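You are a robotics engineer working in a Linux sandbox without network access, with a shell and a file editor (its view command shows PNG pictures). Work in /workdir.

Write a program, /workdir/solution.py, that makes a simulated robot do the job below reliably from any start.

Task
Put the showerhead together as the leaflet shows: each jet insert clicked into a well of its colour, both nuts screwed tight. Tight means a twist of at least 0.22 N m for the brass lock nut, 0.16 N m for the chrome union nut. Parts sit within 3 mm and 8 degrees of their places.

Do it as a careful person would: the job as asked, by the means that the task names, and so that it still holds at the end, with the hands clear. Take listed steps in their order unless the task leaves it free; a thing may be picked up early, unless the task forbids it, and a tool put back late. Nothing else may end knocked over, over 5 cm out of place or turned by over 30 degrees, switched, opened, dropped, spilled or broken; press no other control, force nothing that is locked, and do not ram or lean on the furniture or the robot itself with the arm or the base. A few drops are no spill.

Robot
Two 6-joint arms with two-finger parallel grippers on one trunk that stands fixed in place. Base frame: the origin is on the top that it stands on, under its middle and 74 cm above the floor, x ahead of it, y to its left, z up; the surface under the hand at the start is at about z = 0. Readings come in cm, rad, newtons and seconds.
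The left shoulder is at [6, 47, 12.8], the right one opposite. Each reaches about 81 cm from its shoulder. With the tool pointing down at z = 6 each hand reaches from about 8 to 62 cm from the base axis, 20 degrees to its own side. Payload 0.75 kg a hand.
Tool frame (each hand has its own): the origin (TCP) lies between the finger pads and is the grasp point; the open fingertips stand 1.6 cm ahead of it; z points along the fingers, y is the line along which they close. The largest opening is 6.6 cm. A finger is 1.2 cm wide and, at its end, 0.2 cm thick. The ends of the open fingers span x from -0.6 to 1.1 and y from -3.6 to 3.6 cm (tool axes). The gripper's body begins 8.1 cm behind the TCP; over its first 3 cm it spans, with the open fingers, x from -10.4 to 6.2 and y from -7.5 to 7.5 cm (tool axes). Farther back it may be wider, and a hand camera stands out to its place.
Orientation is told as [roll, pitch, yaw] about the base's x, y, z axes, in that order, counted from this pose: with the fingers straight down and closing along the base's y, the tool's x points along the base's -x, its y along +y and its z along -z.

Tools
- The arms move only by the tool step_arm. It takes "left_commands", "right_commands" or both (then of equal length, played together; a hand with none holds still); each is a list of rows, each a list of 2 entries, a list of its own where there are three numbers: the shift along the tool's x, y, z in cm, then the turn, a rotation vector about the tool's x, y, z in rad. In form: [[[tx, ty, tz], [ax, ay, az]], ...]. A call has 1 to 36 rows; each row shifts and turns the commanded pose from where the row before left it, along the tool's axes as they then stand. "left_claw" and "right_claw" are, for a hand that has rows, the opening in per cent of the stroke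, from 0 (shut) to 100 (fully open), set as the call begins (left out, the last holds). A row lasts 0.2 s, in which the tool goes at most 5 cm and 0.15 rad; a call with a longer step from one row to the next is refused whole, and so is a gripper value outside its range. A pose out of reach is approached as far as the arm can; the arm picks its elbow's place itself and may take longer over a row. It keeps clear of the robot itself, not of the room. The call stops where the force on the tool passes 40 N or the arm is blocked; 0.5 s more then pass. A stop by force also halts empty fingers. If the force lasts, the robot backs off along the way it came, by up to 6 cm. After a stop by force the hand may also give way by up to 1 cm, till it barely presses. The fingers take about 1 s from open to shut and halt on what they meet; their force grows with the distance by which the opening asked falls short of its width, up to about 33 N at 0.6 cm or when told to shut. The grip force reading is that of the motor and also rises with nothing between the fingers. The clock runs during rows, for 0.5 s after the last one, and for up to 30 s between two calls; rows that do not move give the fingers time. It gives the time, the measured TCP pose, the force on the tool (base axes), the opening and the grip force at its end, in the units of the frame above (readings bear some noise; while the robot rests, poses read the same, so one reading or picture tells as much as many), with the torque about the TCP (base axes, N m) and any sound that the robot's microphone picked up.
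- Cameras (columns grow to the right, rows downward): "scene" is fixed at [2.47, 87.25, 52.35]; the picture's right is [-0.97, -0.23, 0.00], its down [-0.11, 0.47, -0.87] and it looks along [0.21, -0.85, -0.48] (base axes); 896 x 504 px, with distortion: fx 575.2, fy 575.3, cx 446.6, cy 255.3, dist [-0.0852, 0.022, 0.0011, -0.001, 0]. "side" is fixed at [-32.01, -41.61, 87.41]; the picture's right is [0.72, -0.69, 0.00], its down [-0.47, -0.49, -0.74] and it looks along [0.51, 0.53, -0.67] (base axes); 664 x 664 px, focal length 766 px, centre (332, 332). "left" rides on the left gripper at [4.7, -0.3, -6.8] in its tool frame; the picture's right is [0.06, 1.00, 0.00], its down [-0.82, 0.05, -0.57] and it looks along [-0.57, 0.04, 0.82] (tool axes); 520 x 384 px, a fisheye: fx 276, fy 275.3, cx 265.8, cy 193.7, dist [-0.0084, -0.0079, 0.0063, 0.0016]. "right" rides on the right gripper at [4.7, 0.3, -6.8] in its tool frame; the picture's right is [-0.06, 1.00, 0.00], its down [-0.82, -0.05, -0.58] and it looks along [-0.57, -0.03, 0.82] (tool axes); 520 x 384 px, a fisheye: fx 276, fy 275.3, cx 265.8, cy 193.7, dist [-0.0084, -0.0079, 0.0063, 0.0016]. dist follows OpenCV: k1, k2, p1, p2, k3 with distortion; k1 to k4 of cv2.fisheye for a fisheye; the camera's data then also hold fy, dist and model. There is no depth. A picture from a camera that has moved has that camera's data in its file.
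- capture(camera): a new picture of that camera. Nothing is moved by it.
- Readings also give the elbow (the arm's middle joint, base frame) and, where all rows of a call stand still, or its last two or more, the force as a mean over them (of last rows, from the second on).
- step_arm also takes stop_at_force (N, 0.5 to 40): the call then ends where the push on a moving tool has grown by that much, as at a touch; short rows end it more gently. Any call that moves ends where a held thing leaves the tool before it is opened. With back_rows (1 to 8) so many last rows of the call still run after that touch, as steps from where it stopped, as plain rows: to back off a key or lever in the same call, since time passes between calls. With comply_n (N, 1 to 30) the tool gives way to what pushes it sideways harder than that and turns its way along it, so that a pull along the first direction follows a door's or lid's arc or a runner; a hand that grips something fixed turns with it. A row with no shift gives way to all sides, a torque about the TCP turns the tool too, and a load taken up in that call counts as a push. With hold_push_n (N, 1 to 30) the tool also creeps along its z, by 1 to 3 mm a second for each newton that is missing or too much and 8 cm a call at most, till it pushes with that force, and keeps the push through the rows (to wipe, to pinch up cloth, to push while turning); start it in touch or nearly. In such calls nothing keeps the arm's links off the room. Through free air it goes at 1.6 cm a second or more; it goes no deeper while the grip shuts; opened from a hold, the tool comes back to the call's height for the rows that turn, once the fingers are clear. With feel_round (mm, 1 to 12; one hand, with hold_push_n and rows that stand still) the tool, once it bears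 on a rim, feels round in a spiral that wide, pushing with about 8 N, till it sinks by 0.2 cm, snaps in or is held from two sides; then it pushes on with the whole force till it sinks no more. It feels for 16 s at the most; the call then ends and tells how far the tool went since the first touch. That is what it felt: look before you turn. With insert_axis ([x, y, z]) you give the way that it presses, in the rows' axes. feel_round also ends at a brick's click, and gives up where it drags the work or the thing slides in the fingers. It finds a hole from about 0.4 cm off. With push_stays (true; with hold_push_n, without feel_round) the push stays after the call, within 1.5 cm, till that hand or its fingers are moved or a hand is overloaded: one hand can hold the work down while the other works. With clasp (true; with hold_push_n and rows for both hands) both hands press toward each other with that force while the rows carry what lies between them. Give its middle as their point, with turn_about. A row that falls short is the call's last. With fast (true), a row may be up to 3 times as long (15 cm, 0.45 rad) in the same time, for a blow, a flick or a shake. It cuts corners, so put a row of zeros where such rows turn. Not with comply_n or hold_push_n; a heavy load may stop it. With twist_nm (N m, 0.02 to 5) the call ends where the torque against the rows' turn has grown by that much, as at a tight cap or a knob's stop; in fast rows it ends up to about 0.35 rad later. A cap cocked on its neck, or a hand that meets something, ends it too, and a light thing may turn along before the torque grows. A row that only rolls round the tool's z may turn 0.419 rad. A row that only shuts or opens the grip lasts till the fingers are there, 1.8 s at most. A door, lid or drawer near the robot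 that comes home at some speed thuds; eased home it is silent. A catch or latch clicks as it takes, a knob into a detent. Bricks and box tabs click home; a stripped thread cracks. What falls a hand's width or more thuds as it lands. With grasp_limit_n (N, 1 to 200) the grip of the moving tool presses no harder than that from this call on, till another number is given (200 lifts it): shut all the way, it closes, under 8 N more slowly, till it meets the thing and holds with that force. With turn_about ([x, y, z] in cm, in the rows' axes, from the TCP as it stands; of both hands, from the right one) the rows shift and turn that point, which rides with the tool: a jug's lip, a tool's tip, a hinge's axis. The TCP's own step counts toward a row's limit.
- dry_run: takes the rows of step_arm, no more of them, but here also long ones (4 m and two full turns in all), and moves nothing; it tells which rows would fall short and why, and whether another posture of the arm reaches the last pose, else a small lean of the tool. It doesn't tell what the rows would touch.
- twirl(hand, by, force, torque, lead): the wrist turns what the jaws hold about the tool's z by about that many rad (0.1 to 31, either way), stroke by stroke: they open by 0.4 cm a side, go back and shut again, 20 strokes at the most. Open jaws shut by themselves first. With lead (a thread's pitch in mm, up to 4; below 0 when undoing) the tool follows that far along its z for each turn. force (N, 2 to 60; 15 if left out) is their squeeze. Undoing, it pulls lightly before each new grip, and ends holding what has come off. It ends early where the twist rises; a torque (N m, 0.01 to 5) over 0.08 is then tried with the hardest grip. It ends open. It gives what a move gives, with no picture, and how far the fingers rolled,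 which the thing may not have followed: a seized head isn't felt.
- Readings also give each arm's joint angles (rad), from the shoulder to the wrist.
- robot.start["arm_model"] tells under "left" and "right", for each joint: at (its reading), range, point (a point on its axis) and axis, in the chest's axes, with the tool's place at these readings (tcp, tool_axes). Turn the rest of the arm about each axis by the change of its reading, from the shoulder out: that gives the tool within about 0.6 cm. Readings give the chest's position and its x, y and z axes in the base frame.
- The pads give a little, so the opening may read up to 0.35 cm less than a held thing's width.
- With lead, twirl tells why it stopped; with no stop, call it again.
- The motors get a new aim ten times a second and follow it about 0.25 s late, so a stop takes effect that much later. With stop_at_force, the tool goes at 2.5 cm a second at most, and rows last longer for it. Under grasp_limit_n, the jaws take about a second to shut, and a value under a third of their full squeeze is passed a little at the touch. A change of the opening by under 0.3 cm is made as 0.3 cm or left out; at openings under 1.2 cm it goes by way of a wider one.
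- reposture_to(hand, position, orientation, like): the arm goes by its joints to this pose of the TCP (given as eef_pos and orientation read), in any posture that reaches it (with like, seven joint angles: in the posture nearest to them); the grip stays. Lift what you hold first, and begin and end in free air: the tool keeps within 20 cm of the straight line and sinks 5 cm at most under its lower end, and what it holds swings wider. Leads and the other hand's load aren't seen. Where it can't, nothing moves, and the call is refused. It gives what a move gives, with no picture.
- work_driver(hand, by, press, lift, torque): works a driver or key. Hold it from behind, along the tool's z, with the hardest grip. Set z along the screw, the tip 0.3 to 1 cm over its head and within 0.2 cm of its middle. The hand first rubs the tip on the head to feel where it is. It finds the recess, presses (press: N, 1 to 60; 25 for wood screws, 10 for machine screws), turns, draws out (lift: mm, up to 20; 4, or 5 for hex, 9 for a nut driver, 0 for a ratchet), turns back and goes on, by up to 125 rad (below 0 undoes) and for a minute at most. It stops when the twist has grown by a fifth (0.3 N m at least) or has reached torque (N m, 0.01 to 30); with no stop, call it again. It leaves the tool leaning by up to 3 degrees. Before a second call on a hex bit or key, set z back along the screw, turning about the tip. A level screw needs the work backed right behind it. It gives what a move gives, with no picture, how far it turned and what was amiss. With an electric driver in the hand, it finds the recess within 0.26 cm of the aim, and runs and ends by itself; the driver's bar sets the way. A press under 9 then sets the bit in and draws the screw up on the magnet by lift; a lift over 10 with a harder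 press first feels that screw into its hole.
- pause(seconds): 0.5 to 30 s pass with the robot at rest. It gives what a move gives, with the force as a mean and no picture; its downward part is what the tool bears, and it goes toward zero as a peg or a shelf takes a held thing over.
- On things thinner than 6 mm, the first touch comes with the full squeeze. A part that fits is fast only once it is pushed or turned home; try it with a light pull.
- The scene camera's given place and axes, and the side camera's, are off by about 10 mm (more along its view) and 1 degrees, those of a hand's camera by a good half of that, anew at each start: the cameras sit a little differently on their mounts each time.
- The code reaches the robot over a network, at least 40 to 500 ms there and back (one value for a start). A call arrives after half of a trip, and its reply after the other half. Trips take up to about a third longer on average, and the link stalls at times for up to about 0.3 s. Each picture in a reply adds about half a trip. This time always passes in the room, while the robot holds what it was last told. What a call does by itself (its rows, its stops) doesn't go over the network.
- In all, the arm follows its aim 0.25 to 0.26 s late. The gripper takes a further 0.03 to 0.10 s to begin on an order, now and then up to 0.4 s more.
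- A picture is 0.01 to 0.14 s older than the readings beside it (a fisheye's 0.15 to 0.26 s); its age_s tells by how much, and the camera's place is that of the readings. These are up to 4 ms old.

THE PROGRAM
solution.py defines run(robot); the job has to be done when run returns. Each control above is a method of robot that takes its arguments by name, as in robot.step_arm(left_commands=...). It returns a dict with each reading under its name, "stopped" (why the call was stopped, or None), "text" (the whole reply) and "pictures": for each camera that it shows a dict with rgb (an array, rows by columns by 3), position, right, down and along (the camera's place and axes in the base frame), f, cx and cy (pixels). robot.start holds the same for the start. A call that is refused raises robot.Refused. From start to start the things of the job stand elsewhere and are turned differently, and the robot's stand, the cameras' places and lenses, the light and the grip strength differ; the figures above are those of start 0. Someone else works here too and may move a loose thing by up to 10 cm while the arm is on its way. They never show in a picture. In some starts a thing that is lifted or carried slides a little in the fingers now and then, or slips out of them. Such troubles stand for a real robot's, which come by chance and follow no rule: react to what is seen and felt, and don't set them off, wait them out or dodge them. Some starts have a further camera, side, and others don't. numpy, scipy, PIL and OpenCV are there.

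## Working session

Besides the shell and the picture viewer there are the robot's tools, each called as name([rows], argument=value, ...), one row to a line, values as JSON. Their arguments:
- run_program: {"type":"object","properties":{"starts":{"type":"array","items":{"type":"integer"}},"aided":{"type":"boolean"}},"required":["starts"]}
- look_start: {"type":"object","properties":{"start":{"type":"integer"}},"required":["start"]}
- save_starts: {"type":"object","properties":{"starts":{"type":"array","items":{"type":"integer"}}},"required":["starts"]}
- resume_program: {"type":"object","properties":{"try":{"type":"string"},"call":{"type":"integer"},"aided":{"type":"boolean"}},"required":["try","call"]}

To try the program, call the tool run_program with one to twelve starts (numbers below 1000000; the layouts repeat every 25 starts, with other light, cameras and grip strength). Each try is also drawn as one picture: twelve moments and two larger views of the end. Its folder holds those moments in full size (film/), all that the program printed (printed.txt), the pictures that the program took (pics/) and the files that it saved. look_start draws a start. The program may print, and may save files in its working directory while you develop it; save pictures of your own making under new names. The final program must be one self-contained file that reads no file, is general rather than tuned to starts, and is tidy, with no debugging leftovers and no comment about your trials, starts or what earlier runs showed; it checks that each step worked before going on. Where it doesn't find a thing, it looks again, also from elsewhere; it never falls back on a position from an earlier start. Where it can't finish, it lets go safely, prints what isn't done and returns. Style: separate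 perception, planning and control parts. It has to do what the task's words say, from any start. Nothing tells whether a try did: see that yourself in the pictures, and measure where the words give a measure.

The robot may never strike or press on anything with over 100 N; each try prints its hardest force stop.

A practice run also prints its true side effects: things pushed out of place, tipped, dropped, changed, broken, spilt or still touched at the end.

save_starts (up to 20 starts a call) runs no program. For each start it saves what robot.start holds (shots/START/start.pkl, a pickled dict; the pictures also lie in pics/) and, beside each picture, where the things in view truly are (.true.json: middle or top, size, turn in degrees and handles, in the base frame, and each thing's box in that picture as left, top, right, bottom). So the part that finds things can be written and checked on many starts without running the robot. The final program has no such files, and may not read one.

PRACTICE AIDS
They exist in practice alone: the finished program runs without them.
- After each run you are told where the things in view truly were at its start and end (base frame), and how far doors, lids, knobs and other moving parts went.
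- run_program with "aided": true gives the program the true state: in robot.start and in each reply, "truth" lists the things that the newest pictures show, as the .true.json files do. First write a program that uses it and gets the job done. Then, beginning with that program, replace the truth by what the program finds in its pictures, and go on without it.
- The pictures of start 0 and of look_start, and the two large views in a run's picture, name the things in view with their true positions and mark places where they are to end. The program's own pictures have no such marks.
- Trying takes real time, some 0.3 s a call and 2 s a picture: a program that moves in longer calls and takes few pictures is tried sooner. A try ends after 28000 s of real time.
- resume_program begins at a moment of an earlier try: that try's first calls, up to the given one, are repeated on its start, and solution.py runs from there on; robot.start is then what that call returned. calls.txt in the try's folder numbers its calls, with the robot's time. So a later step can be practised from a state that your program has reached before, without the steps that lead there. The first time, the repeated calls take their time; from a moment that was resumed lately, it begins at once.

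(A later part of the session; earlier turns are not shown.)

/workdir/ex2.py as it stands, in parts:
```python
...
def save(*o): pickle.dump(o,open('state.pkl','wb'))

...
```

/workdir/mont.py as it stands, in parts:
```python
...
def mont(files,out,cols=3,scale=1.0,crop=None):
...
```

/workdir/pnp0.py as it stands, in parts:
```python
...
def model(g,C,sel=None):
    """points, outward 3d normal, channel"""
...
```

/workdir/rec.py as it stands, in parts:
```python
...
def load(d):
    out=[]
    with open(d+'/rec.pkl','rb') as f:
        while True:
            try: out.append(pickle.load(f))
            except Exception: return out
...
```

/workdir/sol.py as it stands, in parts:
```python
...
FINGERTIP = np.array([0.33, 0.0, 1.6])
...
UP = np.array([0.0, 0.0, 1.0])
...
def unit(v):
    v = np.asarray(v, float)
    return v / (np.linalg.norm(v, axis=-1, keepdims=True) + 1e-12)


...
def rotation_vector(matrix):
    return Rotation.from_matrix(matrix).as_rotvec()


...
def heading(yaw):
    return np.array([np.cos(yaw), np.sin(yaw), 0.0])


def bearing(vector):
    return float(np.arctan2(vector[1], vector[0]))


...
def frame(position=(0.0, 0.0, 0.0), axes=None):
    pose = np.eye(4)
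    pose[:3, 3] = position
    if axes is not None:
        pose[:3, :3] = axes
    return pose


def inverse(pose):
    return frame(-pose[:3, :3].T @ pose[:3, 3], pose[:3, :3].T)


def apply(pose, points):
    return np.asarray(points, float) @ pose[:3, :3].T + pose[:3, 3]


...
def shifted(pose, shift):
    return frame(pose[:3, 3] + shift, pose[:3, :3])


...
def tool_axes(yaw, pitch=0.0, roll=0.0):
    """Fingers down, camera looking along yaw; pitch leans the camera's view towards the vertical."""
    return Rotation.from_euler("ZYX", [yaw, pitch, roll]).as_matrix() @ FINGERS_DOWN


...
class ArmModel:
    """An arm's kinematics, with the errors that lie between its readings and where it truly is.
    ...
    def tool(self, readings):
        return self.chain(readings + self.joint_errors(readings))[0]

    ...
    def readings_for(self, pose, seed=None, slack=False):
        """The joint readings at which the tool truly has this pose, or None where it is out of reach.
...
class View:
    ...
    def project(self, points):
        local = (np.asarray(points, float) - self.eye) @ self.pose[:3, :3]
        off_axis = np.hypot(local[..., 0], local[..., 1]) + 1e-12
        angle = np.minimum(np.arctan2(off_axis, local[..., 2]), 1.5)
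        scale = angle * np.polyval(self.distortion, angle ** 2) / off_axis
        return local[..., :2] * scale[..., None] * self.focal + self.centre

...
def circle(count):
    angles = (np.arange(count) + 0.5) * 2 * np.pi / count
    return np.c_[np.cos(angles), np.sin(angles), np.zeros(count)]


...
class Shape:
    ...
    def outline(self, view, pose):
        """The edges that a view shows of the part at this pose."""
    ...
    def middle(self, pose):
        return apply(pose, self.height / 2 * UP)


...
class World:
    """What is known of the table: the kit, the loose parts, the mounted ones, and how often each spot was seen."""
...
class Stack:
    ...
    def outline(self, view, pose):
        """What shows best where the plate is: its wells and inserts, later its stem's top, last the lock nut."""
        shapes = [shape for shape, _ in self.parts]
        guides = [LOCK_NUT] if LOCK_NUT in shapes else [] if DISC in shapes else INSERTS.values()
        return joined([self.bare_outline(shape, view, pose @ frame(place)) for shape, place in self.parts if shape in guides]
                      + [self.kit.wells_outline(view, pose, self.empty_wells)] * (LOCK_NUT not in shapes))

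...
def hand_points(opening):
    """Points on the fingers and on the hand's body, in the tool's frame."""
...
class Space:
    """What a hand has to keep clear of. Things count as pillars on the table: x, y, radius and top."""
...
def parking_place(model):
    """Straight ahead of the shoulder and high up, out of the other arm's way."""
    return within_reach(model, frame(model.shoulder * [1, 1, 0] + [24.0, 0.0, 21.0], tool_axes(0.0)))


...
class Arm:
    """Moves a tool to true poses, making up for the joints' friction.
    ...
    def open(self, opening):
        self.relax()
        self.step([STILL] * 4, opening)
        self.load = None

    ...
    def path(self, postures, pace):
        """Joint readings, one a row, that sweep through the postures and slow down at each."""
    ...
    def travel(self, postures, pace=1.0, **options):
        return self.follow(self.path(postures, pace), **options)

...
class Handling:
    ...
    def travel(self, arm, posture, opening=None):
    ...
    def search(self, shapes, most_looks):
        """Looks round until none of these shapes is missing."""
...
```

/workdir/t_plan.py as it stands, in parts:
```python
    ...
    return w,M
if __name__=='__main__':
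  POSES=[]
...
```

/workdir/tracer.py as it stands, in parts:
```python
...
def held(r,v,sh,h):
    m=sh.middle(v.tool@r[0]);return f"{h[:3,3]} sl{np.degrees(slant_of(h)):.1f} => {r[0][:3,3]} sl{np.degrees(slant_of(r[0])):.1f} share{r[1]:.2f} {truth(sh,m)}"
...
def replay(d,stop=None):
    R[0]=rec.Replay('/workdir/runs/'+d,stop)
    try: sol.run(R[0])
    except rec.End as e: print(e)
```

```bash
cd /workdir && cat > solution.py <<'EOF'
import sys; sys.path.insert(0,'/workdir'); sys.dont_write_bytecode=True
import pickle,sol,numpy as np
from sol import *
def run(robot):
    rng=np.random.default_rng(0);out=[]
    L,Rr=Arm(robot,'left'),Arm(robot,'right')
    for a in (L,Rr): a.travel([parking_place(a.model)])
    def row(p,q):
        m=inverse(p)@q;return [m[:3,3].tolist(),rotation_vector(m[:3,:3]).tolist()]
    for k in range(900):
        kind=('base','base','pole')[k%3];a=L if k%6!=5 else Rr
        if kind=='base': c=a.model.shoulder*[1,1,0];b=np.radians(rng.uniform(-110,20))
        else: c=np.zeros(3);b=np.radians(rng.uniform(-20,100))*(1 if a is L else -1)
        for _ in range(200):
            yaw=rng.uniform(-np.pi,np.pi);tilt=np.radians(rng.uniform(-46,46));roll=np.radians(rng.uniform(-30,30))*(rng.random()<.3)
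            axes=tool_axes(yaw,tilt,roll);z=rng.choice([0.5,1.5,3,6,10])
            far=frame(c+(32 if kind=='base' else 24)*heading(b)+z*UP-axes@FINGERTIP,axes);near=frame(c+(8 if kind=='base' else 3)*heading(b)+z*UP-axes@FINGERTIP,axes)
            j=a.model.readings_for(far)
            if j is not None and abs(j[5])<2.7: break
        else: continue
        way=[a.model.tool(q) for q in np.linspace(a.joints,j,5)[1:]]
        ps=[a.pose,*way,near];rows=[row(p,q) for p,q in zip(ps,ps[1:])]
        try: r=robot.dry_run(**{a.side+'_commands':rows});t=r['text']
        except robot.Refused as e: t='REFUSED '+str(e)
        out.append((kind,a.side,far,near,j,t))
        if k<6: print(t[:500])
    pickle.dump((out,{k:v for k,v in robot.start.items() if k!='pictures'}),open('dry.pkl','wb'))
EOF
```

```text
(no output)
```

run_program(starts=[54], aided=true)

```text
start 54: the program ran to its end; ended at 108 s after 902 calls; force stops 0; side effects: none; picture: runs/026_start54/film.png
truly, at the start (base frame, cm): spreader disc middle [39.4, 38.2, 1.8], turned -112.0 degrees; back shell middle [39.2, -11.5, 3.3], turned -90.0 degrees; rubber washer middle [41.5, 22.5, 2.1], turned -90.0 degrees; red strainer middle [26.4, 29.5, 1.6], turned -112.0 degrees; brass swivel middle [13.3, 35.8, 1.1], turned -82.0 degrees; orange jet insert middle [8.0, 4.8, 1.0], turned -172.0 degrees; green jet insert middle [30.9, -22.2, 1.3], turned -115.0 degrees; orange jet insert middle [18.3, -9.2, 1.3], turned 147.0 degrees; green jet insert middle [28.4, -12.0, 1.9], turned 89.0 degrees; orange jet insert middle [27.0, -4.3, 1.9], turned -114.0 degrees; green jet insert middle [25.3, -15.8, 1.9], turned -90.0 degrees; brass lock nut middle [20.0, 29.7, 2.2],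 turned -130.0 degrees; chrome union nut middle [12.7, 26.3, 1.6], turned -106.0 degrees; orange t-shirt middle [35.6, 61.8, 3.2], its own corners (two of the hem, then the upper outer ends) [[36.0, 53.9, 0.1], [35.2, 61.1, 0.1], [45.4, 66.7, 0.1], [27.9, 56.3, 0.1]], the middle of its top edge [37.9, 70.2, 0.5], 20% lying open; face plate middle [33.1, 10.0, 4.6], turned -90.0 degrees; blue work board middle [33.0, 10.0, 1.1], turned -90.0 degrees
truly, at the end (base frame, cm): spreader disc middle [39.4, 38.2, 1.8], turned -112.0 degrees; back shell middle [39.2, -11.5, 3.3], turned -90.0 degrees; rubber washer middle [41.5, 22.5, 2.1], turned -90.0 degrees; red strainer middle [26.4, 29.5, 1.6], turned -112.0 degrees; brass swivel middle [13.3, 35.8, 1.1], turned -82.0 degrees; orange jet insert middle [8.0, 4.8, 1.0], turned -172.0 degrees; green jet insert middle [30.9, -22.2, 1.3], turned -115.0 degrees; orange jet insert middle [18.3, -9.2, 1.3], turned 147.0 degrees; green jet insert middle [28.4, -12.0, 1.9], turned 89.0 degrees; orange jet insert middle [27.0, -4.3, 1.9], turned -114.0 degrees; green jet insert middle [25.3, -15.8, 1.9], turned -90.0 degrees; brass lock nut middle [20.0, 29.7, 2.2], turned -130.0 degrees; chrome union nut middle [12.7, 26.3, 1.6], turned -106.0 degrees; orange t-shirt middle [35.6, 61.8, 3.2], its own corners (two of the hem, then the upper outer ends) [[36.0, 53.9, 0.1], [35.2, 61.1, 0.1], [45.4, 66.7, 0.1], [27.9, 56.3, 0.1]], the middle of its top edge [37.9, 70.2, 0.5], 20% lying open; face plate middle [33.1, 10.0, 4.6], turned -90.0 degrees; blue work board middle [33.0, 10.0, 1.1], turned -90.0 degrees
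left hand would fall short: row 5 (row 5: the arm would meet the robot's body; short by 9.7 cm and 0.0 rad; no clear posture reaches the last pose from here)
left hand would fall short: row 5 (row 5: the arm would meet the robot's body; short by 1.9 cm and 0.0 rad; no clear posture reaches the last pose from here)
left hand would fall short: row 5 (row 5: the arm would meet the robot's body; short by 2.4 cm and 0.0 rad; no clear posture reaches the last pose from here; it does with the tool turned by [0.244, 0.454, 0.087] rad about the base axes)
left hand would fall short: row 5 (row 5: the arm would meet the robot's body; short by 9.5 cm and 0.0 rad; no clear posture reaches the last pose from here)
left hand would fall short: row 5 (row 5: the arm would meet the robot's body; short by 1.2 cm and 0.0 rad; no clear posture reaches the last pose from here; it does with the tool turned by [-0.192, 0.471, -0.087] rad about the base axes)
right hand would fall short: row 5 (row 5: the arm would meet the robot's body; short by 5.4 cm and 0.0 rad; no clear posture reaches the last pose from here)
```

```bash
cd /workdir && cat > t_dry.py <<'EOF'
import sys; sys.path.insert(0,'/workdir')
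import pickle,re,sol,numpy as np,collections
from sol import *
np.set_printoptions(precision=1,suppress=True,linewidth=200)
out,start=pickle.load(open('runs/026_start54/dry.pkl','rb'))
M={s:ArmModel(start,s) for s in('left','right')}
print(collections.Counter(re.sub(r'[\d.\-]+','#',t)[:90] for *_,t in out).most_common(12))
B=[]
for kind,side,far,near,j,t in out:
    m=re.search(r"short: row 5 \(row 5: the arm would meet the robot's body; short by ([\d.]+) cm and ([\d.]+) rad",t)
    if not m: continue
    d=unit(far[:3,3]-near[:3,3]);p=shifted(near,d*float(m[1]))
    B.append((kind,side,p,M[side].readings_for(p,j,slack=True),d))
pickle.dump(B,open('dryB.pkl','wb'))
if __name__=='__main__':
  W=World([m.shoulder for m in M.values()]);S=Space(W)
  for kind in('base','pole'):
    g=[]
    for k,side,p,j,d in B:
        if k!=kind: continue
        pts=apply(p,hand_points(4.0));x,y,r,top=W.fixed.T
        gap=np.maximum(np.hypot(pts[:,:1]-x,pts[:,1:2]-y)-r,pts[:,2:]-top);i=np.unravel_index(gap.argmin(),gap.shape)
        g.append((gap.min(),*hand_points(4.0)[i[0]],pts[i[0],2],i[1],np.linalg.norm(p[:3,3]-20*p[:3,2]-M[side].shoulder),*(j if j is not None else np.zeros(6))))
    g=np.array(g);print(kind,len(g),np.percentile(g[:,0],[0,5,25,50,75,90,95,99,100]))
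    print(g[np.argsort(-g[:,0])][:40:2])
EOF
python3 t_dry.py
```

```text
[("left hand would fall short: row # (row #: the arm would meet the robot's body; short by # ", 714), ("right hand would fall short: row # (row #: the arm would meet the robot's body; short by #", 138), ('every row is in reach', 30), ("left hand would fall short: row #, # (row #: the arm would meet the robot's body; short by", 9), ("right hand would fall short: row #, # (row #: the arm would meet the robot's body; short b", 3), ("left hand would fall short: row # (row #: the arm can't take that pose from this posture; ", 2), ('left hand would fall short: row # (row #: joint # at its end (# is at the shoulder); short', 2), ('right hand would fall short: row # (row #: joint # at its end (# is at the shoulder); shor', 2)]
base 575 [-3.1 -2.  -0.7  1.   2.   2.6  2.9  3.3  4.1]
[[  4.1 -10.4  -2.5 -10.    8.6   4.   22.8   2.1  -0.1   2.6  -0.7   0.9  -1.8]
 [  3.6  -3.8  -7.6 -11.   10.4   4.   17.9   0.2  -0.3   2.7  -0.7   0.6  -1.6]
 [  3.5   2.1   4.6  -3.9   6.    3.   21.7   2.3  -0.1   2.6  -0.7   1.1   2.5]
 [  3.3   2.5   4.8  -4.4   5.8   3.   20.6   2.3  -0.2   2.6  -0.6   0.9   2.1]
 [  3.3  -0.2   2.    1.6   5.8   3.   25.3   0.4  -0.3   2.5   0.3   1.3   0.5]
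 [  3.2  -0.2  -2.2   1.6   5.7   3.   26.2   0.4  -0.1   2.4  -0.3   1.4  -0.4]
 [  3.2  -0.2   2.    1.6   5.7   3.   27.9   0.9  -0.1   2.4   0.2   1.5   0.2]
 [  3.2  -0.2   2.    1.6   5.7   3.   27.1   1.1  -0.1   2.4  -0.    1.5  -0. ]
 [  3.1   2.2  -7.6 -11.   10.7   4.   18.1   0.8  -0.4   2.7   0.2   0.5  -1.7]
 [  3.1   6.3   1.8  -6.9  16.3   4.   25.5   1.2  -0.2   2.5   0.1   1.4   0.2]
 [  3.1 -10.4   2.5 -10.    8.2   4.   20.4   0.1  -0.2   2.7   0.7   0.8   1.8]
 [  3.1   6.3  -1.8  -6.9   5.6   3.   16.9   1.4  -0.3   2.8  -0.8   0.7   1. ]
 [  3.    2.8   4.9  -6.    5.1   3.   20.3   1.3  -0.1   2.7  -0.8   0.9   2.4]
 [  3.  -10.4  -2.5 -14.5  13.2   4.   20.1   1.7  -0.3   2.7  -0.4   0.5  -2.2]
 [  2.9  -0.2   2.2   1.6   5.4   3.   27.5  -0.6  -0.1   2.4   0.2   1.5   0. ]
 [  2.9   2.2   7.6 -11.   12.2   4.   19.6   2.2  -0.3   2.7  -0.4   0.7   1.6]
 [  2.9   1.3  -3.   -0.5   5.3   3.   23.1   1.9  -0.3   2.6  -0.2   1.1  -0.7]
 [  2.9   2.2   7.6 -11.   11.3   4.   18.8   2.5  -0.2   2.7  -0.8   0.8   2.1]
 [  2.8   2.2   7.6 -11.    8.9   4.   16.1   2.5  -0.2   2.8  -1.2   0.8   2.4]
 [  2.8  -2.   -4.2  -3.    5.3   3.   22.1   1.8  -0.1   2.6  -0.6   1.1  -0.6]]
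pole 276 [-3.5 -2.9 -1.6 -0.9 -0.1  0.4  0.8  1.4  1.5]
[[  1.5   2.   -4.4  -3.4   6.5   0.   41.8   1.3   0.4   1.8   0.7   0.7   2.1]
 [  1.4   1.    2.6   0.6   2.8   0.   39.4   2.1   0.4   1.9  -0.7   1.1  -1. ]
 [  1.3   1.6   3.7  -2.    6.7   0.   41.6   1.3   0.4   1.8   0.6   1.2   1. ]
 [  1.3   1.6   3.7  -2.    4.7   0.   33.8   1.3   0.3   2.2   1.1   0.9   1. ]
 [  1.2  -2.    4.2  -3.    6.4   0.   31.4   1.6   0.1   2.2   0.3   0.4   0.9]
 [  1.1   0.8  -2.2   1.6   2.4   0.   42.8   1.2   0.5   1.8   1.1   1.    1.4]
 [  0.9  -1.8  -3.9  -2.5   6.1   0.   43.3   1.3   0.4   1.7   0.5   1.1  -2.1]
 [  0.8   1.9   4.2  -3.    6.3   0.   41.9   1.5   0.3   1.8   0.2   1.    1.3]
 [  0.8  -3.8  -7.6  -7.8  10.7   1.   35.    1.4   0.2   2.1   0.7   0.8  -1.9]
 [  0.7  -1.8  -3.9  -2.5   5.8   0.   36.1   1.5   0.2   2.1   0.4   0.6  -0.3]
 [  0.7   2.1  -4.6  -3.9   6.1   0.   54.9   1.4   0.8   1.1   0.2   1.8   0.3]
 [  0.6   2.9  -4.9  -4.9   9.9   1.   45.3   1.5   0.4   1.6   0.1   0.9   2.6]
 [  0.4   0.8  -2.2   1.6   3.3   0.   41.3   1.3   0.4   1.8   0.6   1.1   1.2]
 [  0.4   2.2  -7.6  -7.8  12.1   2.   39.5   2.    0.3   1.9  -0.6   1.1  -1.1]
 [  0.4   0.2   2.6   0.6  10.7   1.   55.    1.4   0.7   1.1   0.5   2.    0.7]
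 [  0.4  -0.5  -2.6   0.6   1.    0.   33.5   1.4   0.3   2.2   1.1   0.7  -1.5]
 [  0.3  -0.8  -7.6 -11.   14.1   2.   39.1   1.6   0.3   1.9   0.    1.   -2.1]
 [  0.3  -3.8  -7.6  -7.8  11.3   2.   34.7   2.    0.3   2.1  -0.9   0.9   2.2]
 [  0.2   0.8   2.2   1.6   0.8   0.   39.7   1.3   0.4   1.9   0.8   1.    1.1]
 [  0.2   0.8   2.2   1.6   6.3   1.   45.7   1.3   0.4   1.6   0.6   1.3   1.1]]
```

```bash
cd /workdir && cat > /tmp/t.py <<'EOF'
import sys; sys.path.insert(0,'/workdir')
from t_dry import *
import cv2
im=np.full((700,1400,3),255,np.uint8)
P=hand_points(4.0)
for k,side,p,j,d in B:
    if k!='base': continue
    pts=apply(p,P)-M[side].shoulder*[1,1,0]
    pts=pts[pts[:,2]<19]
    r=np.hypot(*pts[:,:2].T);i=r.argmin();q=pts[i]
    col=(255,0,0) if q[2]<3 else (0,160,0) if q[2]<8 else (0,0,255) if q[2]<14 else (0,0,0)
    cv2.circle(im,(int(350+q[0]*22),int(350-q[1]*22)),3,col,-1)
    cv2.circle(im,(int(750+r[i]*40),int(680-q[2]*33)),3,(int(127+127*np.cos(2*bearing(q))),0,int(127-127*np.cos(2*bearing(q)))),-1)
for r in(5,7.5,10,12.5): cv2.circle(im,(350,350),int(r*22),(200,200,200),1);cv2.line(im,(int(750+r*40),0),(int(750+r*40),700),(200,200,200))
for z in(0,5,10,15): cv2.line(im,(750,680-z*33),(1400,680-z*33),(200,200,200))
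cv2.imwrite('v/a.png',im)
EOF
python3 /tmp/t.py >/dev/null
```

```text
(no output)
```

View /workdir/v/a.png

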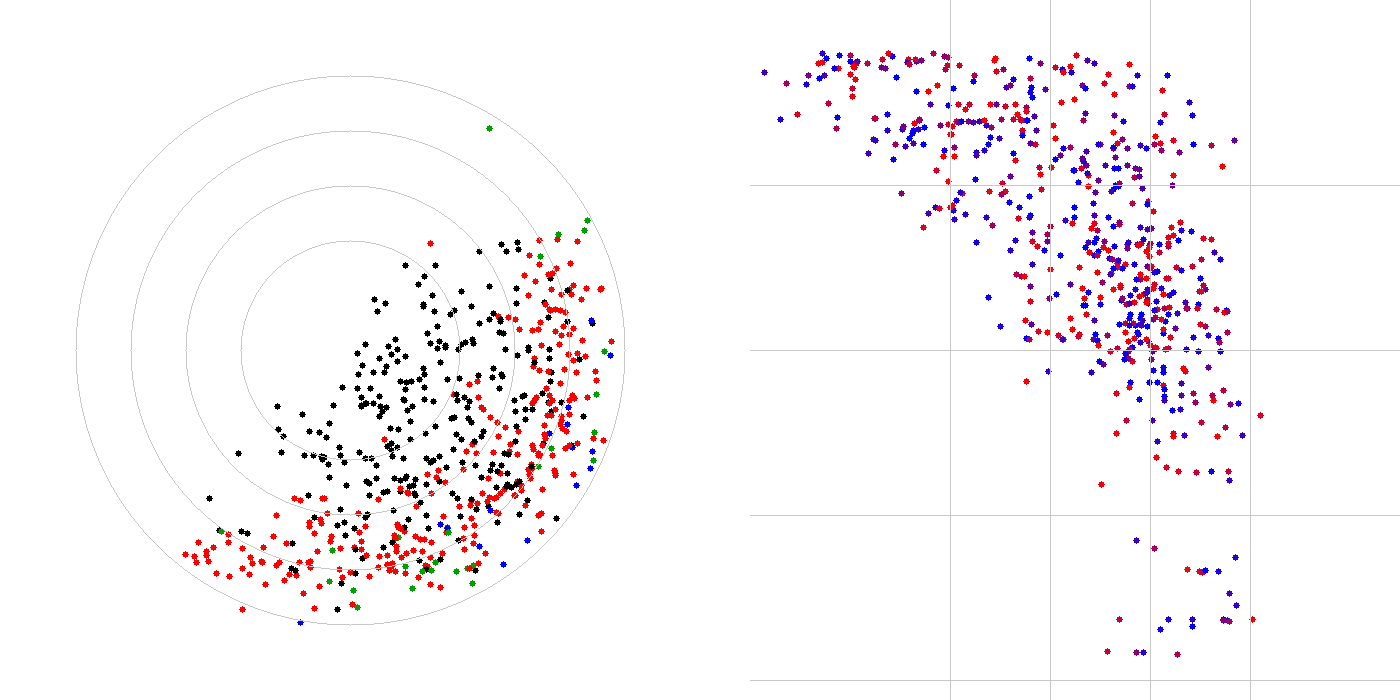

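```bash
cd /workdir && cat > /tmp/t.py <<'EOF'
import sys; sys.path.insert(0,'/workdir')
from t_dry import *
from scipy.optimize import least_squares
np.set_printoptions(precision=2)
T=np.array([shifted(p,-M[s].shoulder*[1,1,0]) for k,s,p,j,d in B if k=='base'])
print(len(T))
def gaps(v,T):
    z0,z1,cx,cy=v[:4];S=v[4:].reshape(-1,4)
    S=np.vstack([S,S*[1,-1,1,1]])
    c=np.einsum('nij,kj->nki',T[:,:3,:3],S[:,:3])+T[:,None,:3,3]
    return np.sqrt((c[...,0]-cx)**2+(c[...,1]-cy)**2+(c[...,2]-np.clip(c[...,2],z0,z1))**2)-S[:,3]
rng=np.random.default_rng(0)
for K in(1,2,3,4,5):
    best=None
    for t in range(25):
        S=np.c_[rng.uniform(-6,5,K),rng.uniform(0,6,K),rng.uniform(-16,1,K),rng.uniform(9,13,K)]
        v=np.r_[0,rng.uniform(4,14),0,0,S.ravel()]
        for b in(1.0,4.0,30):
            v=least_squares(lambda v:-np.log(np.exp(-b*np.clip(gaps(v,T),-15,15)).sum(1))/b,v,loss='soft_l1',f_scale=.3,max_nfev=25).x
        r=gaps(v,T).min(1);e=np.abs(r).mean()
        if best is None or e<best[0]: best=e,v,r
    e,v,r=best;print(K,e,np.percentile(r,[0,5,50,95,100]));print(v[:4]);print(v[4:].reshape(-1,4))
EOF
timeout 550 python3 /tmp/t.py | tail -n +2
```

```text
575
1 0.8383376663163546 [-2.43 -1.37 -0.    2.42  6.8 ]
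[ 0.    2.22 -0.67  0.38]
[[-0.46  1.98 -6.46 17.96]]
2 0.61555112513819 [-2.05 -1.24  0.01  1.39  3.38]
[-26.3    2.58  -0.37   0.11]
[[-11.61   4.13 -11.31  10.85]
 [  0.01   2.83  -5.48  16.43]]
3 0.5481765766334733 [-2.12 -1.14  0.03  1.12  2.92]
[-7.49  2.09 -0.4   0.15]
[[ -0.02   3.37  -3.2   15.02]
 [ -0.12   3.26  -7.52  16.89]
 [-11.8   -3.75 -10.88  11.08]]
4 0.49280341768184943 [-1.99 -0.98 -0.01  1.01  2.13]
[ 3.11  2.27 -0.44  0.21]
[[  -0.28    3.82   -3.05   14.56]
 [  -0.17    3.78   -7.68   16.52]
 [ -11.76    3.59  -11.04   11.17]
 [1076.82  255.59  592.   1241.57]]
5 0.49451575668292325 [-1.99 -0.98 -0.01  1.01  2.14]
[ 2.49  2.28 -0.43  0.21]
[[-11.74   3.58 -11.04  11.17]
 [ -0.18   3.77  -7.69  16.52]
 [ -0.27   3.82  -3.06  14.55]
 [ -6.79  48.65 -51.12  22.79]
 [453.48 107.78 246.66 513.82]]
```

```bash
cd /workdir && for s in 56 61; do echo == $s; grep -B7 -A9 "TROUBLE the green" runs/025_start$s/out.txt | cut -c1-210; done; echo == 72;  sed -n '/take <back shell/,/mount back/p' runs/025_start72/out.txt | cut -c1-210;  sed -n '/take <red str/,/take <brass sw/p' runs/025_start72/out.txt | cut -c1-210
```

```text
== 56
[120 t294]   push -> 18.52 foot[38.21 10.06  1.28] F[ 1.84 -2.16 12.19] o2.25 snaps2
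[128 t294]   sight -> <fit [38.22 10.1   1.26] t0.7 share0.52> err[-0.27  0.09 -0.19] T0
[128 t294]   measure -> True [33.92 10.06 -0.13] yaw0.2
[128 t294]  take <green jet insert [27.48 -0.84  1.8 ] t0 h-144 s0.96 d13 err[-0.42  0.16 -0.1 ] T0><grasp c0.0 L slant-0 tilt0 yaw-66>
[130 t294]   inspect -> <green jet insert [27.52 -0.89  1.79] t0 h63 s0.91 d12 err[-0.38  0.11 -0.11] T0>
[135 t322]   shut ->  tip[27.54 -0.93  1.68] F[ 0.79 -0.79  3.36] o2.25 snaps2
[137 t326]   step -> stopped in row 7 (left hand): the held thing left the tool; the commanded pose is now the measured one foot[27.65 -1.28  3.81] F[ 0.9 -1.3 -1.8] o0.0 snaps2
[137 t326]   take TROUBLE the green jet insert slipped out of the fingers
green jet insert: the green jet insert slipped out of the fingers
[137 t326]  next_look -> (left, [28.92  4.09  0.79]) missing 3
[139 t326]  take <green jet insert [27.71 -1.19  1.72] t0 h67 s0.88 d27 err[-0.29  0.11 -0.18] T0><grasp c0.1 L slant-0 tilt0 yaw-111>
[141 t326]   inspect -> <green jet insert [27.61 -1.19  1.79] t0 h98 s0.92 d12 err[-0.39  0.11 -0.11] T0>
[147 t346]   shut ->  tip[27.66 -1.02  1.77] F[ 0.38 -0.11  2.41] o2.25 snaps2
[150 t346]   fit_held -> [0.16 0.01 2.53] sl-0.5 => [ 0.15 -0.01  2.54] sl-0.6 share0.87 err[-0.4   0.17 -0.1 ] T0
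[150 t346]  mount green jet insert P[31.76 13.78  1.42]
[152 t346]   fit_held -> [ 0.15 -0.01  2.54] sl-0.6 => [ 0.16 -0.01  2.54] sl-0.3 share0.79 err[-0.37  0.15 -0.17] T1
[161 t373]   lower -> True foot[31.77 13.77  1.4 ] F[-1.84  2.28  7.89] o2.25 snaps2
== 61
[125 t251]   measure -> True [34.07  9.77  0.05] yaw0.3
[125 t251]  take <green jet insert [ 24.07 -14.5    1.88] t0 h-143 s0.92 d27 err[-0.13 -0.2  -0.02] T0><grasp c2.6 R slant-0 tilt0 yaw61>
[128 t251]   inspect -> <green jet insert [ 24.02 -14.52   1.91] t0 h-70 s0.93 d11 err[-0.18 -0.22  0.01] T0>
[134 t290]   shut ->  tip[ 23.89 -14.6    1.98] F[-0.82 -1.06  0.  ] o2.22
[137 t290]   fit_held -> [ 0.23 -0.    2.6 ] sl-0.4 => [0.14 0.02 2.59] sl-0.6 share0.77 err[-0.17 -0.22  0.1 ] T0
[137 t290]  put_down  foot[ 23.93 -14.42   4.55] F[-0.3 -1.  -1.9] o2.22
[138 t296]   step -> stopped in row 5 (right hand): the held thing left the tool; the commanded pose is now the measured one foot[24.07 -7.16  4.45] F[-1.6 -2.5 -0.4] o0.0
[138 t296]   put_down TROUBLE the green jet insert slipped out of the fingers
green jet insert or orange jet insert: the green jet insert slipped out of the fingers
[138 t296]  next_look -> (right, [23.07 -8.2   0.95]) missing 3
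[140 t296]  take <green jet insert [ 24.24 -11.57   1.87] t0 h-179 s0.90 d25 err[-0.16 -0.17 -0.03] T0><grasp c2.6 R slant-0 tilt0 yaw48>
[142 t296]   inspect -> <green jet insert [ 24.2  -11.56   1.88] t0 h-75 s0.92 d11 err[-0.2  -0.16 -0.02] T0>
[146 t314]   shut ->  tip[ 24.09 -11.55   1.84] F[-0.48 -0.47  3.24] o2.22
[149 t314]   fit_held -> [ 0.35 -0.    2.62] sl0.3 => [0.29 0.01 2.5 ] sl0.2 share0.87 err[-0.2  -0.18  0.07] T0
[149 t314]  put_down  foot[ 24.19 -11.38   4.62] F[-0.6  0.3 -2.2] o2.22
[151 t314]   fit_held -> [0.29 0.01 2.5 ] sl0.2 => [0.29 0.01 2.49] sl0.1 share0.86 err[-0.08 -0.18  0.01] T1
[156 t331]   lower -> True foot[23.09  0.84  0.96] F[-0.36 -1.36 10.12] o2.22
== 72
[522 t1250]  take <back shell [ 39.35 -11.69   3.4 ] t1 h-157 s0.83 d24 err[ 0.15 -0.19  0.1 ] T0><grasp c3.8 R slant-0 tilt1 yaw47>
[525 t1250]   inspect -> <back shell [ 39.25 -11.74   3.35] t0 h52 s0.67 d12 err[ 0.05 -0.24  0.05] T0>
[528 t1284]   settle -> [-0.04 -0.08 -0.13]
[529 t1287]   shut ->  tip[ 39.2  -11.78   4.95] F[ 1.81  2.01 -0.05] o4.02
[532 t1287]   fit_held -> [ 0.35 -0.01  5.58] sl0.2 => [0.28 0.01 5.56] sl-0.3 share0.73 err[ 0.01 -0.27  0.13] T0
[532 t1287]  put_down  foot[ 39.19 -11.57   4.28] F[-0.1  0.5 -2.2] o4.02
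[534 t1287]   fit_held -> [0.28 0.01 5.56] sl-0.3 => [0.23 0.   5.6 ] sl-0.6 share0.63 err[ 0.06 -0.1  -0.04] T0
[539 t1306]   lower -> False foot[23.32 -4.82  0.8 ] F[-0.93 -2.63  0.09] o4.02
[542 t1312]  take <back shell [23.24 -5.06  3.23] t0 h0 s0.56 d38 err[ 0.04 -0.36 -0.07] T0><grasp c0.0 L slant-0 tilt0 yaw-72>
[545 t1312]   inspect -> <back shell [23.24 -4.76  3.23] t0 h-45 s0.72 d11 err[ 0.04 -0.06 -0.07] T0>
[548 t1331]   take TROUBLE the fingers do not get round it
back shell: the fingers do not get round it
[548 t1331]  take <back shell [23.24 -4.76  3.23] t0 h-45 s0.72 d11 err[ 0.04 -0.06 -0.07] T0><grasp c0.1 L slant-0 tilt0 yaw-27>
[550 t1331]   inspect -> <back shell [23.18 -4.75  3.33] t1 h-22 s0.69 d12 err[-0.02 -0.05  0.03] T0>
[557 t1349]   shut ->  tip[23.1  -4.78  4.91] F[ 0.65 -1.48 -0.3 ] o4.0 snaps6
[560 t1349]   fit_held -> [ 0.28 -0.01  5.48] sl-0.0 => [ 0.21 -0.04  5.5 ] sl-0.2 share0.73 err[-0.01 -0.04  0.06] T0
[560 t1349]  mount back shell P[34.42  9.87  1.99]
[712 t1688]  take <red strainer [12.23 24.1   0.6 ] t0 h5 s0.98 d26 err[ 0.43  0.2  -0.1 ] T0><grasp c0.0 L slant-0 tilt0 yaw-75>
[714 t1688]   inspect -> <red strainer [12.29 24.11  0.69] t0 h93 s0.95 d11 err[ 0.49  0.21 -0.01] T0>
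[718 t1719]   shut ->  tip[12.35 24.28  0.52] F[0.07 0.02 3.27] o1.18 snaps6
[721 t1719]   fit_held -> [ 0.22 -0.    2.2 ] sl-0.0 => [ 0.18 -0.01  2.4 ] sl13.9 share0.72 err[ 0.45 -0.03 -0.29] T1
[721 t1719]  put_down  foot[12.41 23.92  3.24] F[-0.1 -0.2 -2.1] o1.18 snaps6
[723 t1719]   fit_held -> [ 0.18 -0.01  2.4 ] sl13.9 => [0.16 0.01 2.45] sl13.7 share0.90 err[ 0.55 -0.07 -0.32] T2
[728 t1736]   lower -> False foot[12.61 23.09 -0.01] F[-0.23  1.06  0.54] o1.18 snaps6
[733 t1736]   inspect -> <red strainer [12.57 23.13  0.59] t0 h58 s0.98 d16 err[ 0.37  0.13 -0.11] T0>
[733 t1736]  take <red strainer [12.57 23.13  0.59] t0 h58 s0.98 d16 err[ 0.37  0.13 -0.11] T0><grasp c0.0 L slant-0 tilt0 yaw-75>
[735 t1736]   inspect -> <red strainer [12.63 23.13  0.72] t0 h42 s0.94 d11 err[0.43 0.13 0.02] T0>
[739 t1757]   shut ->  tip[12.59 23.15  0.61] F[ 0.16 -0.01  2.55] o1.18 snaps6
[742 t1757]   fit_held -> [ 0.31 -0.    2.26] sl0.3 => [0.33 0.   2.53] sl13.3 share0.74 err[ 0.44 -0.01 -0.34] T1
[742 t1757]  put_down  foot[12.7  22.93  3.29] F[ 0.8 -0.6 -0.9] o1.18 snaps6
[743 t1764]   step -> stopped in row 8 (left hand): the held thing left the tool; the commanded pose is now the measured one foot[12.67 23.33  1.28] F[ 0.6 -0.1  1.1] o0.0 snaps6
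[743 t1764]   put_down TROUBLE the red strainer slipped out of the fingers
red strainer: the red strainer slipped out of the fingers
[743 t1764]  next_look -> (left, [17.58 22.02  0.87]) missing 1
[745 t1764]  take <red strainer [12.54 23.29  0.61] t0 h42 s0.98 d26 err[ 0.44  0.09 -0.09] T0><grasp c0.0 L slant-0 tilt0 yaw-75>
[747 t1764]   inspect -> <red strainer [12.59 23.33  0.69] t0 h111 s0.93 d11 err[ 0.49  0.13 -0.01] T0>
[751 t1780]   settle -> [0.01 0.03 0.12]
[752 t1783]   shut ->  tip[12.53 23.36  0.49] F[ 0.12 -0.11  1.71] o1.18 snaps6
[755 t1783]   fit_held -> [ 0.28 -0.    2.1 ] sl0.1 => [0.3  0.   2.38] sl15.4 share0.71 err[ 0.41 -0.06 -0.3 ] T1
[755 t1783]  put_down  foot[12.57 23.1   3.24] F[ 0.5  0.  -2.2] o1.18 snaps6
[757 t1783]   fit_held -> [0.3  0.   2.38] sl15.4 => [0.29 0.01 2.42] sl15.2 share0.86 err[ 0.51 -0.09 -0.36] T2
[762 t1800]   lower -> False foot[12.56 23.16 -0.08] F[ 0.14 -0.31  1.19] o1.18 snaps6
[767 t1800]   inspect -> <red strainer [12.5  23.15  0.65] t0 h35 s0.98 d16 err[ 0.4   0.15 -0.05] T0>
[767 t1800]  take <red strainer [12.5  23.15  0.65] t0 h35 s0.98 d16 err[ 0.4   0.15 -0.05] T0><grasp c0.0 L slant-0 tilt0 yaw-75>
[769 t1800]   inspect -> <red strainer [12.53 23.14  0.74] t0 h31 s0.93 d11 err[0.43 0.14 0.04] T0>
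[777 t1829]   shut ->  tip[12.45 23.2   0.55] F[ 0.28 -0.05  2.  ] o1.18 snaps6
[780 t1829]   fit_held -> [ 0.34 -0.    2.2 ] sl0.7 => [ 0.27 -0.    2.23] sl0.4 share0.74 err[ 0.47  0.12 -0.11] T1
[780 t1829]  mount red strainer P[34.43  9.63  9.22]
[782 t1829]   fit_held -> [ 0.27 -0.    2.23] sl0.4 => [0.32 0.   2.44] sl15.3 share0.71 err[ 0.3  -0.32 -0.31] T1
[791 t1863]   lower -> False foot[34.5   9.51  9.19] F[0.13 0.44 4.61] o1.18 snaps6
[792 t1863]   fit_held -> [0.32 0.   2.44] sl15.3 => [ 0.32 -0.04  2.46] sl15.1 share0.53 err[ 0.34 -0.41 -0.33] T9
[800 t1863]   sight -> <fit [34.3   9.56  9.5 ] t3.1 share0.72> err[ 0.21 -0.2   0.19] T0
[800 t1863]   measure -> True [34.4   9.65 -0.02] yaw-0.7
[800 t1863]  take <brass swivel [13.91 30.89  2.15] t0 h-155 s0.93 d25 err[ 0.61  0.19 -0.05] T0><grasp c0.0 L slant-0 tilt0 yaw-64>
```

```bash
cd /workdir && cat src/20_pictures.py
```

```text
# =============================================================================
# Perception: pictures, and fitting outlines to them
# =============================================================================

# Mixes of red, green and blue that are higher on a paint than on what lies around it.
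CONTRAST = {"green": (-0.5, 1.0, -0.5), "orange": (0.7, -0.1, -0.6), "red": (0.8, -0.6, -0.2),
            "brass": (0.55, 0.25, -0.8), "blue": (-0.8, 0.0, 0.8), "dark": (-0.2, -0.2, -0.2),
            "white": (0.3, 0.2, 0.1), "metal": (0.0, 0.0, 0.0)}
# Hue range in degrees and least saturation.
COLOURS = {"green": (95, 170, 0.27), "orange": (14, 33, 0.47), "red": (-20, 14, 0.42),
           "brass": (27, 75, 0.45), "blue": (190, 235, 0.2)}

Outline = namedtuple("Outline", "points tangents outwards contrasts")
Fit = namedtuple("Fit", "pose information matched share")


class View:
    """A picture from a hand's fisheye camera, with where that camera truly was."""

    def __init__(self, picture, model, joints, opening):
        self.focal = np.array([picture["f"], picture["fy"]])
        self.centre = np.array([picture["cx"], picture["cy"]])
        self.distortion = np.r_[np.asarray(picture["dist"], float)[::-1], 1.0]
        axes = squared_up(np.array([picture["right"], picture["down"], picture["along"]]).T)
        read_tool = frame(picture["position"], axes) @ inverse(model.given_seat)
        self.model = model
        self.readings = model.joints_at(read_tool, joints)
        self.opening = opening
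        self.rgb = cv2.GaussianBlur(np.asarray(picture["rgb"], np.float32), (0, 0), 0.7)
        self.size = np.array(self.rgb.shape[1::-1])
        hsv = cv2.cvtColor(cv2.GaussianBlur(self.rgb, (0, 0), 0.6) / 255, cv2.COLOR_RGB2HSV)
        self.hue, self.saturation, self.value = (hsv[..., 0] + 60) % 360 - 60, hsv[..., 1], hsv[..., 2]
        self.relocate()

    def relocate(self):
        """Takes up the arm's latest calibration, and marks the pixels that show neither fingers nor dark corners."""
        self.tool = self.model.tool(self.readings)
        self.pose = self.tool @ self.model.seat()
        self.eye = self.pose[:3, 3]
        self.clear = np.zeros(self.value.shape, np.uint8)
        cv2.circle(self.clear, tuple(int(c) for c in self.centre), int(1.02 * self.focal[0]), 1, -1)
        for finger in finger_corners(self.opening):
            for piece in zip(finger, finger[1:]):
                hull = cv2.convexHull(np.rint(self.project(apply(self.tool, np.vstack(piece)))).astype(np.int32))
                cv2.fillConvexPoly(self.clear, hull, 0)
        self.clear = cv2.erode(self.clear, np.ones((7, 7)), borderValue=0)

    def project(self, points):
        local = (np.asarray(points, float) - self.eye) @ self.pose[:3, :3]
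        off_axis = np.hypot(local[..., 0], local[..., 1]) + 1e-12
        angle = np.minimum(np.arctan2(off_axis, local[..., 2]), 1.5)
        scale = angle * np.polyval(self.distortion, angle ** 2) / off_axis
        return local[..., :2] * scale[..., None] * self.focal + self.centre

    def rays(self, pixels):
        flat = (np.asarray(pixels, float) - self.centre) / self.focal
        bent = angle = np.linalg.norm(flat, axis=-1) + 1e-12
        for _ in range(3):
            angle = bent / np.polyval(self.distortion, angle ** 2)
        local = np.concatenate([flat * (np.sin(angle) / bent)[..., None], np.cos(angle)[..., None]], -1)
        return local @ self.pose[:3, :3].T

    def on_level(self, pixels, height):
        """Where the rays through these pixels meet a level plane."""
        rays = self.rays(pixels)
        return self.eye + rays * ((height - self.eye[2]) / np.minimum(rays[..., 2], -0.02))[..., None]

    @staticmethod
    def sample(image, pixels):
        """The image at pixels given as a table of rows by columns by 2."""
        return cv2.remap(image, np.asarray(pixels, np.float32), None, cv2.INTER_LINEAR)

    def shows(self, points):
        """Which points are in the picture and not behind a finger."""
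        index = np.clip(np.rint(self.project(points)).astype(int), 0, self.size - 1)
        local = apply(inverse(self.tool), points)
        between_fingers = (np.abs(local[..., 1]) < self.opening / 2 + 0.03) & (np.abs(local[..., 2]) < 2.5)
        return (self.clear[index[..., 1], index[..., 0]] > 0) | (between_fingers & (np.abs(local[..., 0]) < 3))

    def mask(self, colour):
        low, high, saturation = COLOURS[colour]
        return (self.hue > low) & (self.hue < high) & (self.saturation > saturation) & (self.value > 0.08)

    def normals(self, outline):
        """An outline's pixels, and its outward normals in the picture."""
        pixels = self.project(outline.points)
        along = unit(self.project(outline.points + 0.01 * outline.tangents) - pixels)
        normals = np.c_[along[:, 1], -along[:, 0]]
        side = ((self.project(outline.points + 0.01 * outline.outwards) - pixels) * normals).sum(1)
        return pixels, normals * np.where(side < 0, -1.0, 1.0)[:, None]

    def snap(self, pixels, normals, contrasts, reach):
        """For each pixel, the offset along its normal to the best edge within reach, and that edge's strength.

        An edge is a fall of the given colour mix; with a mix of zero, any change of colour.
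        """
        steps = np.arange(-reach - 1.0, reach + 1.01, 0.5)
        profile = self.sample(self.rgb, pixels[:, None] + steps[None, :, None] * normals[:, None])
        fall = profile[:, :-2] - profile[:, 2:]
        strength = np.where(contrasts.any(1)[:, None], np.einsum("nsc,nc->ns", fall, contrasts),
                            0.35 * np.linalg.norm(fall, axis=2))
        nearness = 1.0 - 0.5 * (steps[2:-2] / (reach + 0.5)) ** 2
        peaks = (strength[:, 1:-1] >= strength[:, :-2]) & (strength[:, 1:-1] > strength[:, 2:])
        best = (strength[:, 1:-1] * nearness * peaks).argmax(1)
        rows = np.arange(len(pixels))
        before, peak, after = (strength[rows, best + k] for k in range(3))
        offsets = steps[best + 2] + 0.25 * (before - after) / np.minimum(before - 2 * peak + after, -1e-6)
        return np.where(peaks[rows, best], offsets, 0.0), np.where(peaks[rows, best], peak, 0.0)


def circle(count):
    angles = (np.arange(count) + 0.5) * 2 * np.pi / count
    return np.c_[np.cos(angles), np.sin(angles), np.zeros(count)]


def finger_corners(opening):
    """The corners of each cut through each finger, in the tool's frame."""
    cuts = np.array([[[x, opening / 2 + y, z] for x in (back, front) for y in (inner, outer)]
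                     for z, back, front, inner, outer in FINGER])
    return cuts, cuts * [1, -1, 1]


def seen_part(view, pose, outline):
    """An outline given in a thing's own frame, placed at its pose and cut down to what the view shows."""
    points = apply(pose, outline.points)
    seen = view.shows(points)
    return Outline(points[seen], outline.tangents[seen] @ pose[:3, :3].T, outline.outwards[seen] @ pose[:3, :3].T,
                   outline.contrasts[seen])


def joined(outlines):
    return Outline(*map(np.vstack, zip(*outlines)))


def edge_equations(view, outline, origin, reach):
    """Offsets from an outline to the picture's edges, their strengths, and their slopes by a nudge about origin."""
    if len(outline.points) == 0:
        return np.zeros((0, 8))
    pixels, normals = view.normals(outline)
    slopes = np.array([((view.project(outline.points + 1e-3 * axis) - pixels) * normals).sum(1) / 1e-3
                       for axis in np.eye(3)]).T
    return np.c_[np.transpose(view.snap(pixels, normals, outline.contrasts, reach)),
                 slopes, cross(outline.points - origin, slopes)]


def align(views, outline_at, pose, reaches, doubts=None):
    """Moves a thing's pose until its outline lies on the edges in the views.

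    outline_at(view, pose) gives the outline. doubts(pose) gives what speaks against a pose
    beforehand, as numbers in units of their spread. reaches are the search widths in pixels.
    """
    damping = np.diag([0.3] * 3 + [10.0] * 3)
    for reach in reaches:
        table = np.vstack([edge_equations(view, outline_at(view, pose), pose[:3, 3], reach) for view in views])
        offsets, strengths, slopes = table[:, 0], table[:, 1], table[:, 2:]
        known, pull = damping, np.zeros(6)
        if doubts is not None:
            doubt = doubts(pose)
            change = np.array([(doubts(nudged(pose, 1e-4 * step)) - doubt) / 1e-4 for step in np.eye(6)]).T
            known, pull = damping + change.T @ change, -change.T @ doubt
        step, spread = np.zeros(6), max(0.5, reach / 3)
        for _ in range(4):
            weights = np.clip((strengths - 1.5) / 4.0, 0, 1) / (spread ** 2 + (offsets - slopes @ step) ** 2) / 3
            information = slopes.T @ (weights[:, None] * slopes) + known
            step = np.linalg.solve(information, slopes.T @ (weights * offsets) + pull)
        pose = nudged(pose, step)
    matched = int(((strengths > 2.5) & (np.abs(offsets - slopes @ step) < 1.0)).sum())
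    return Fit(pose, information, matched, matched / max(len(offsets), 1))
```

```bash
cd /workdir && cat > t_held.py <<'EOF'
"""dev: collects fit_held calls of runs into held.pkl: (run, n, view, shape name, hold, truth)."""
import sys;d=sys.argv[1]
sys.path.insert(0,'/workdir/runs/'+d)
import io,contextlib,tracer,sol,rec,snapio,copy
OUT=[]
def hk(r,v,sh,h): OUT.append((d,tracer.R[0].n,copy.copy(v),sh,h.copy(),r,[t for t in tracer.R[0].truth or [] if t['name']==sh.name]))
tracer.HOOK['fit_held']=hk
with contextlib.redirect_stdout(io.StringIO()) as o: tracer.replay(d)
snapio.save(OUT,tracer.R[0],f'/workdir/snaps/held_{d}.pkl');print(d,len(OUT),o.getvalue()[-60:])
EOF
(for s in 72 61 52; do timeout 280 python3 t_held.py 025_start$s; done) & (for s in 62 56 64; do timeout 280 python3 t_held.py 025_start$s; done); wait; ls -la snaps/held*
```

```text
025_start62 55  [34.31 10.18  0.01] yaw0.3
The showerhead is put together.

025_start72 54 [34.42  9.63 -0.02] yaw-0.7
The showerhead is put together.

025_start61 50 [34.03  9.62  0.07] yaw-0.3
The showerhead is put together.

025_start56 57  [34.02 10.06 -0.08] yaw0.3
The showerhead is put together.

025_start52 51 [34.39  9.53  0.08] yaw-0.7
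The showerhead is put together.

025_start64 47  [33.94 10.17  0.05] yaw0.1
The showerhead is put together.

-rw-r--r-- 1 agent agent 254676141 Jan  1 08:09 snaps/held_025_start52.pkl
-rw-r--r-- 1 agent agent 284636260 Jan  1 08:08 snaps/held_025_start56.pkl
-rw-r--r-- 1 agent agent 249682990 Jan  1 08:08 snaps/held_025_start61.pkl
-rw-r--r-- 1 agent agent 274649957 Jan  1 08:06 snaps/held_025_start62.pkl
-rw-r--r-- 1 agent agent 234702325 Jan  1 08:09 snaps/held_025_start64.pkl
-rw-r--r-- 1 agent agent 269657124 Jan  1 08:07 snaps/held_025_start72.pkl
```

```bash
cd /workdir && df -h . | tail -1 && cat > /tmp/t.py <<'EOF'
import sys; sys.path.insert(0,'/workdir')
import sol,snapio,mont,cv2,numpy as np
from sol import *
def crop(v,sh,h,draw=True,S=7,W=36):
    P=v.tool@h;c=v.project(sh.middle(P)).astype(int);o=c-W
    im=cv2.resize(np.clip(255*(v.rgb[o[1]:o[1]+2*W,o[0]:o[0]+2*W,::-1]/255)**.7,0,255).astype(np.uint8),None,fx=S,fy=S,interpolation=cv2.INTER_CUBIC)
    return im,o
def draw(im,o,v,sh,h,col,S=7):
    for p in v.project(sh.outline(v,v.tool@h).points): cv2.circle(im,tuple(((p-o+.5)*S).astype(int)),2,col,-1)
if __name__=='__main__':
  ims=[]
  for s,ns in((72,(721,723,780,782)),(61,(524,546))):
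    for d,n,v,sh,h,r,T in snapio.load(None,f'held_025_start{s}'):
        if n in ns:
            im,o=crop(v,sh,h);draw(im,o,v,sh,h,(0,255,0));draw(im,o,v,sh,r[0],(255,255,0));ims.append(im)
  mont.mont(ims,'v/a.png',3,1)
EOF
cp /tmp/t.py hv.py; python3 hv.py
```

```text
/dev/vda        252G  8.0G   74G  10% /
```

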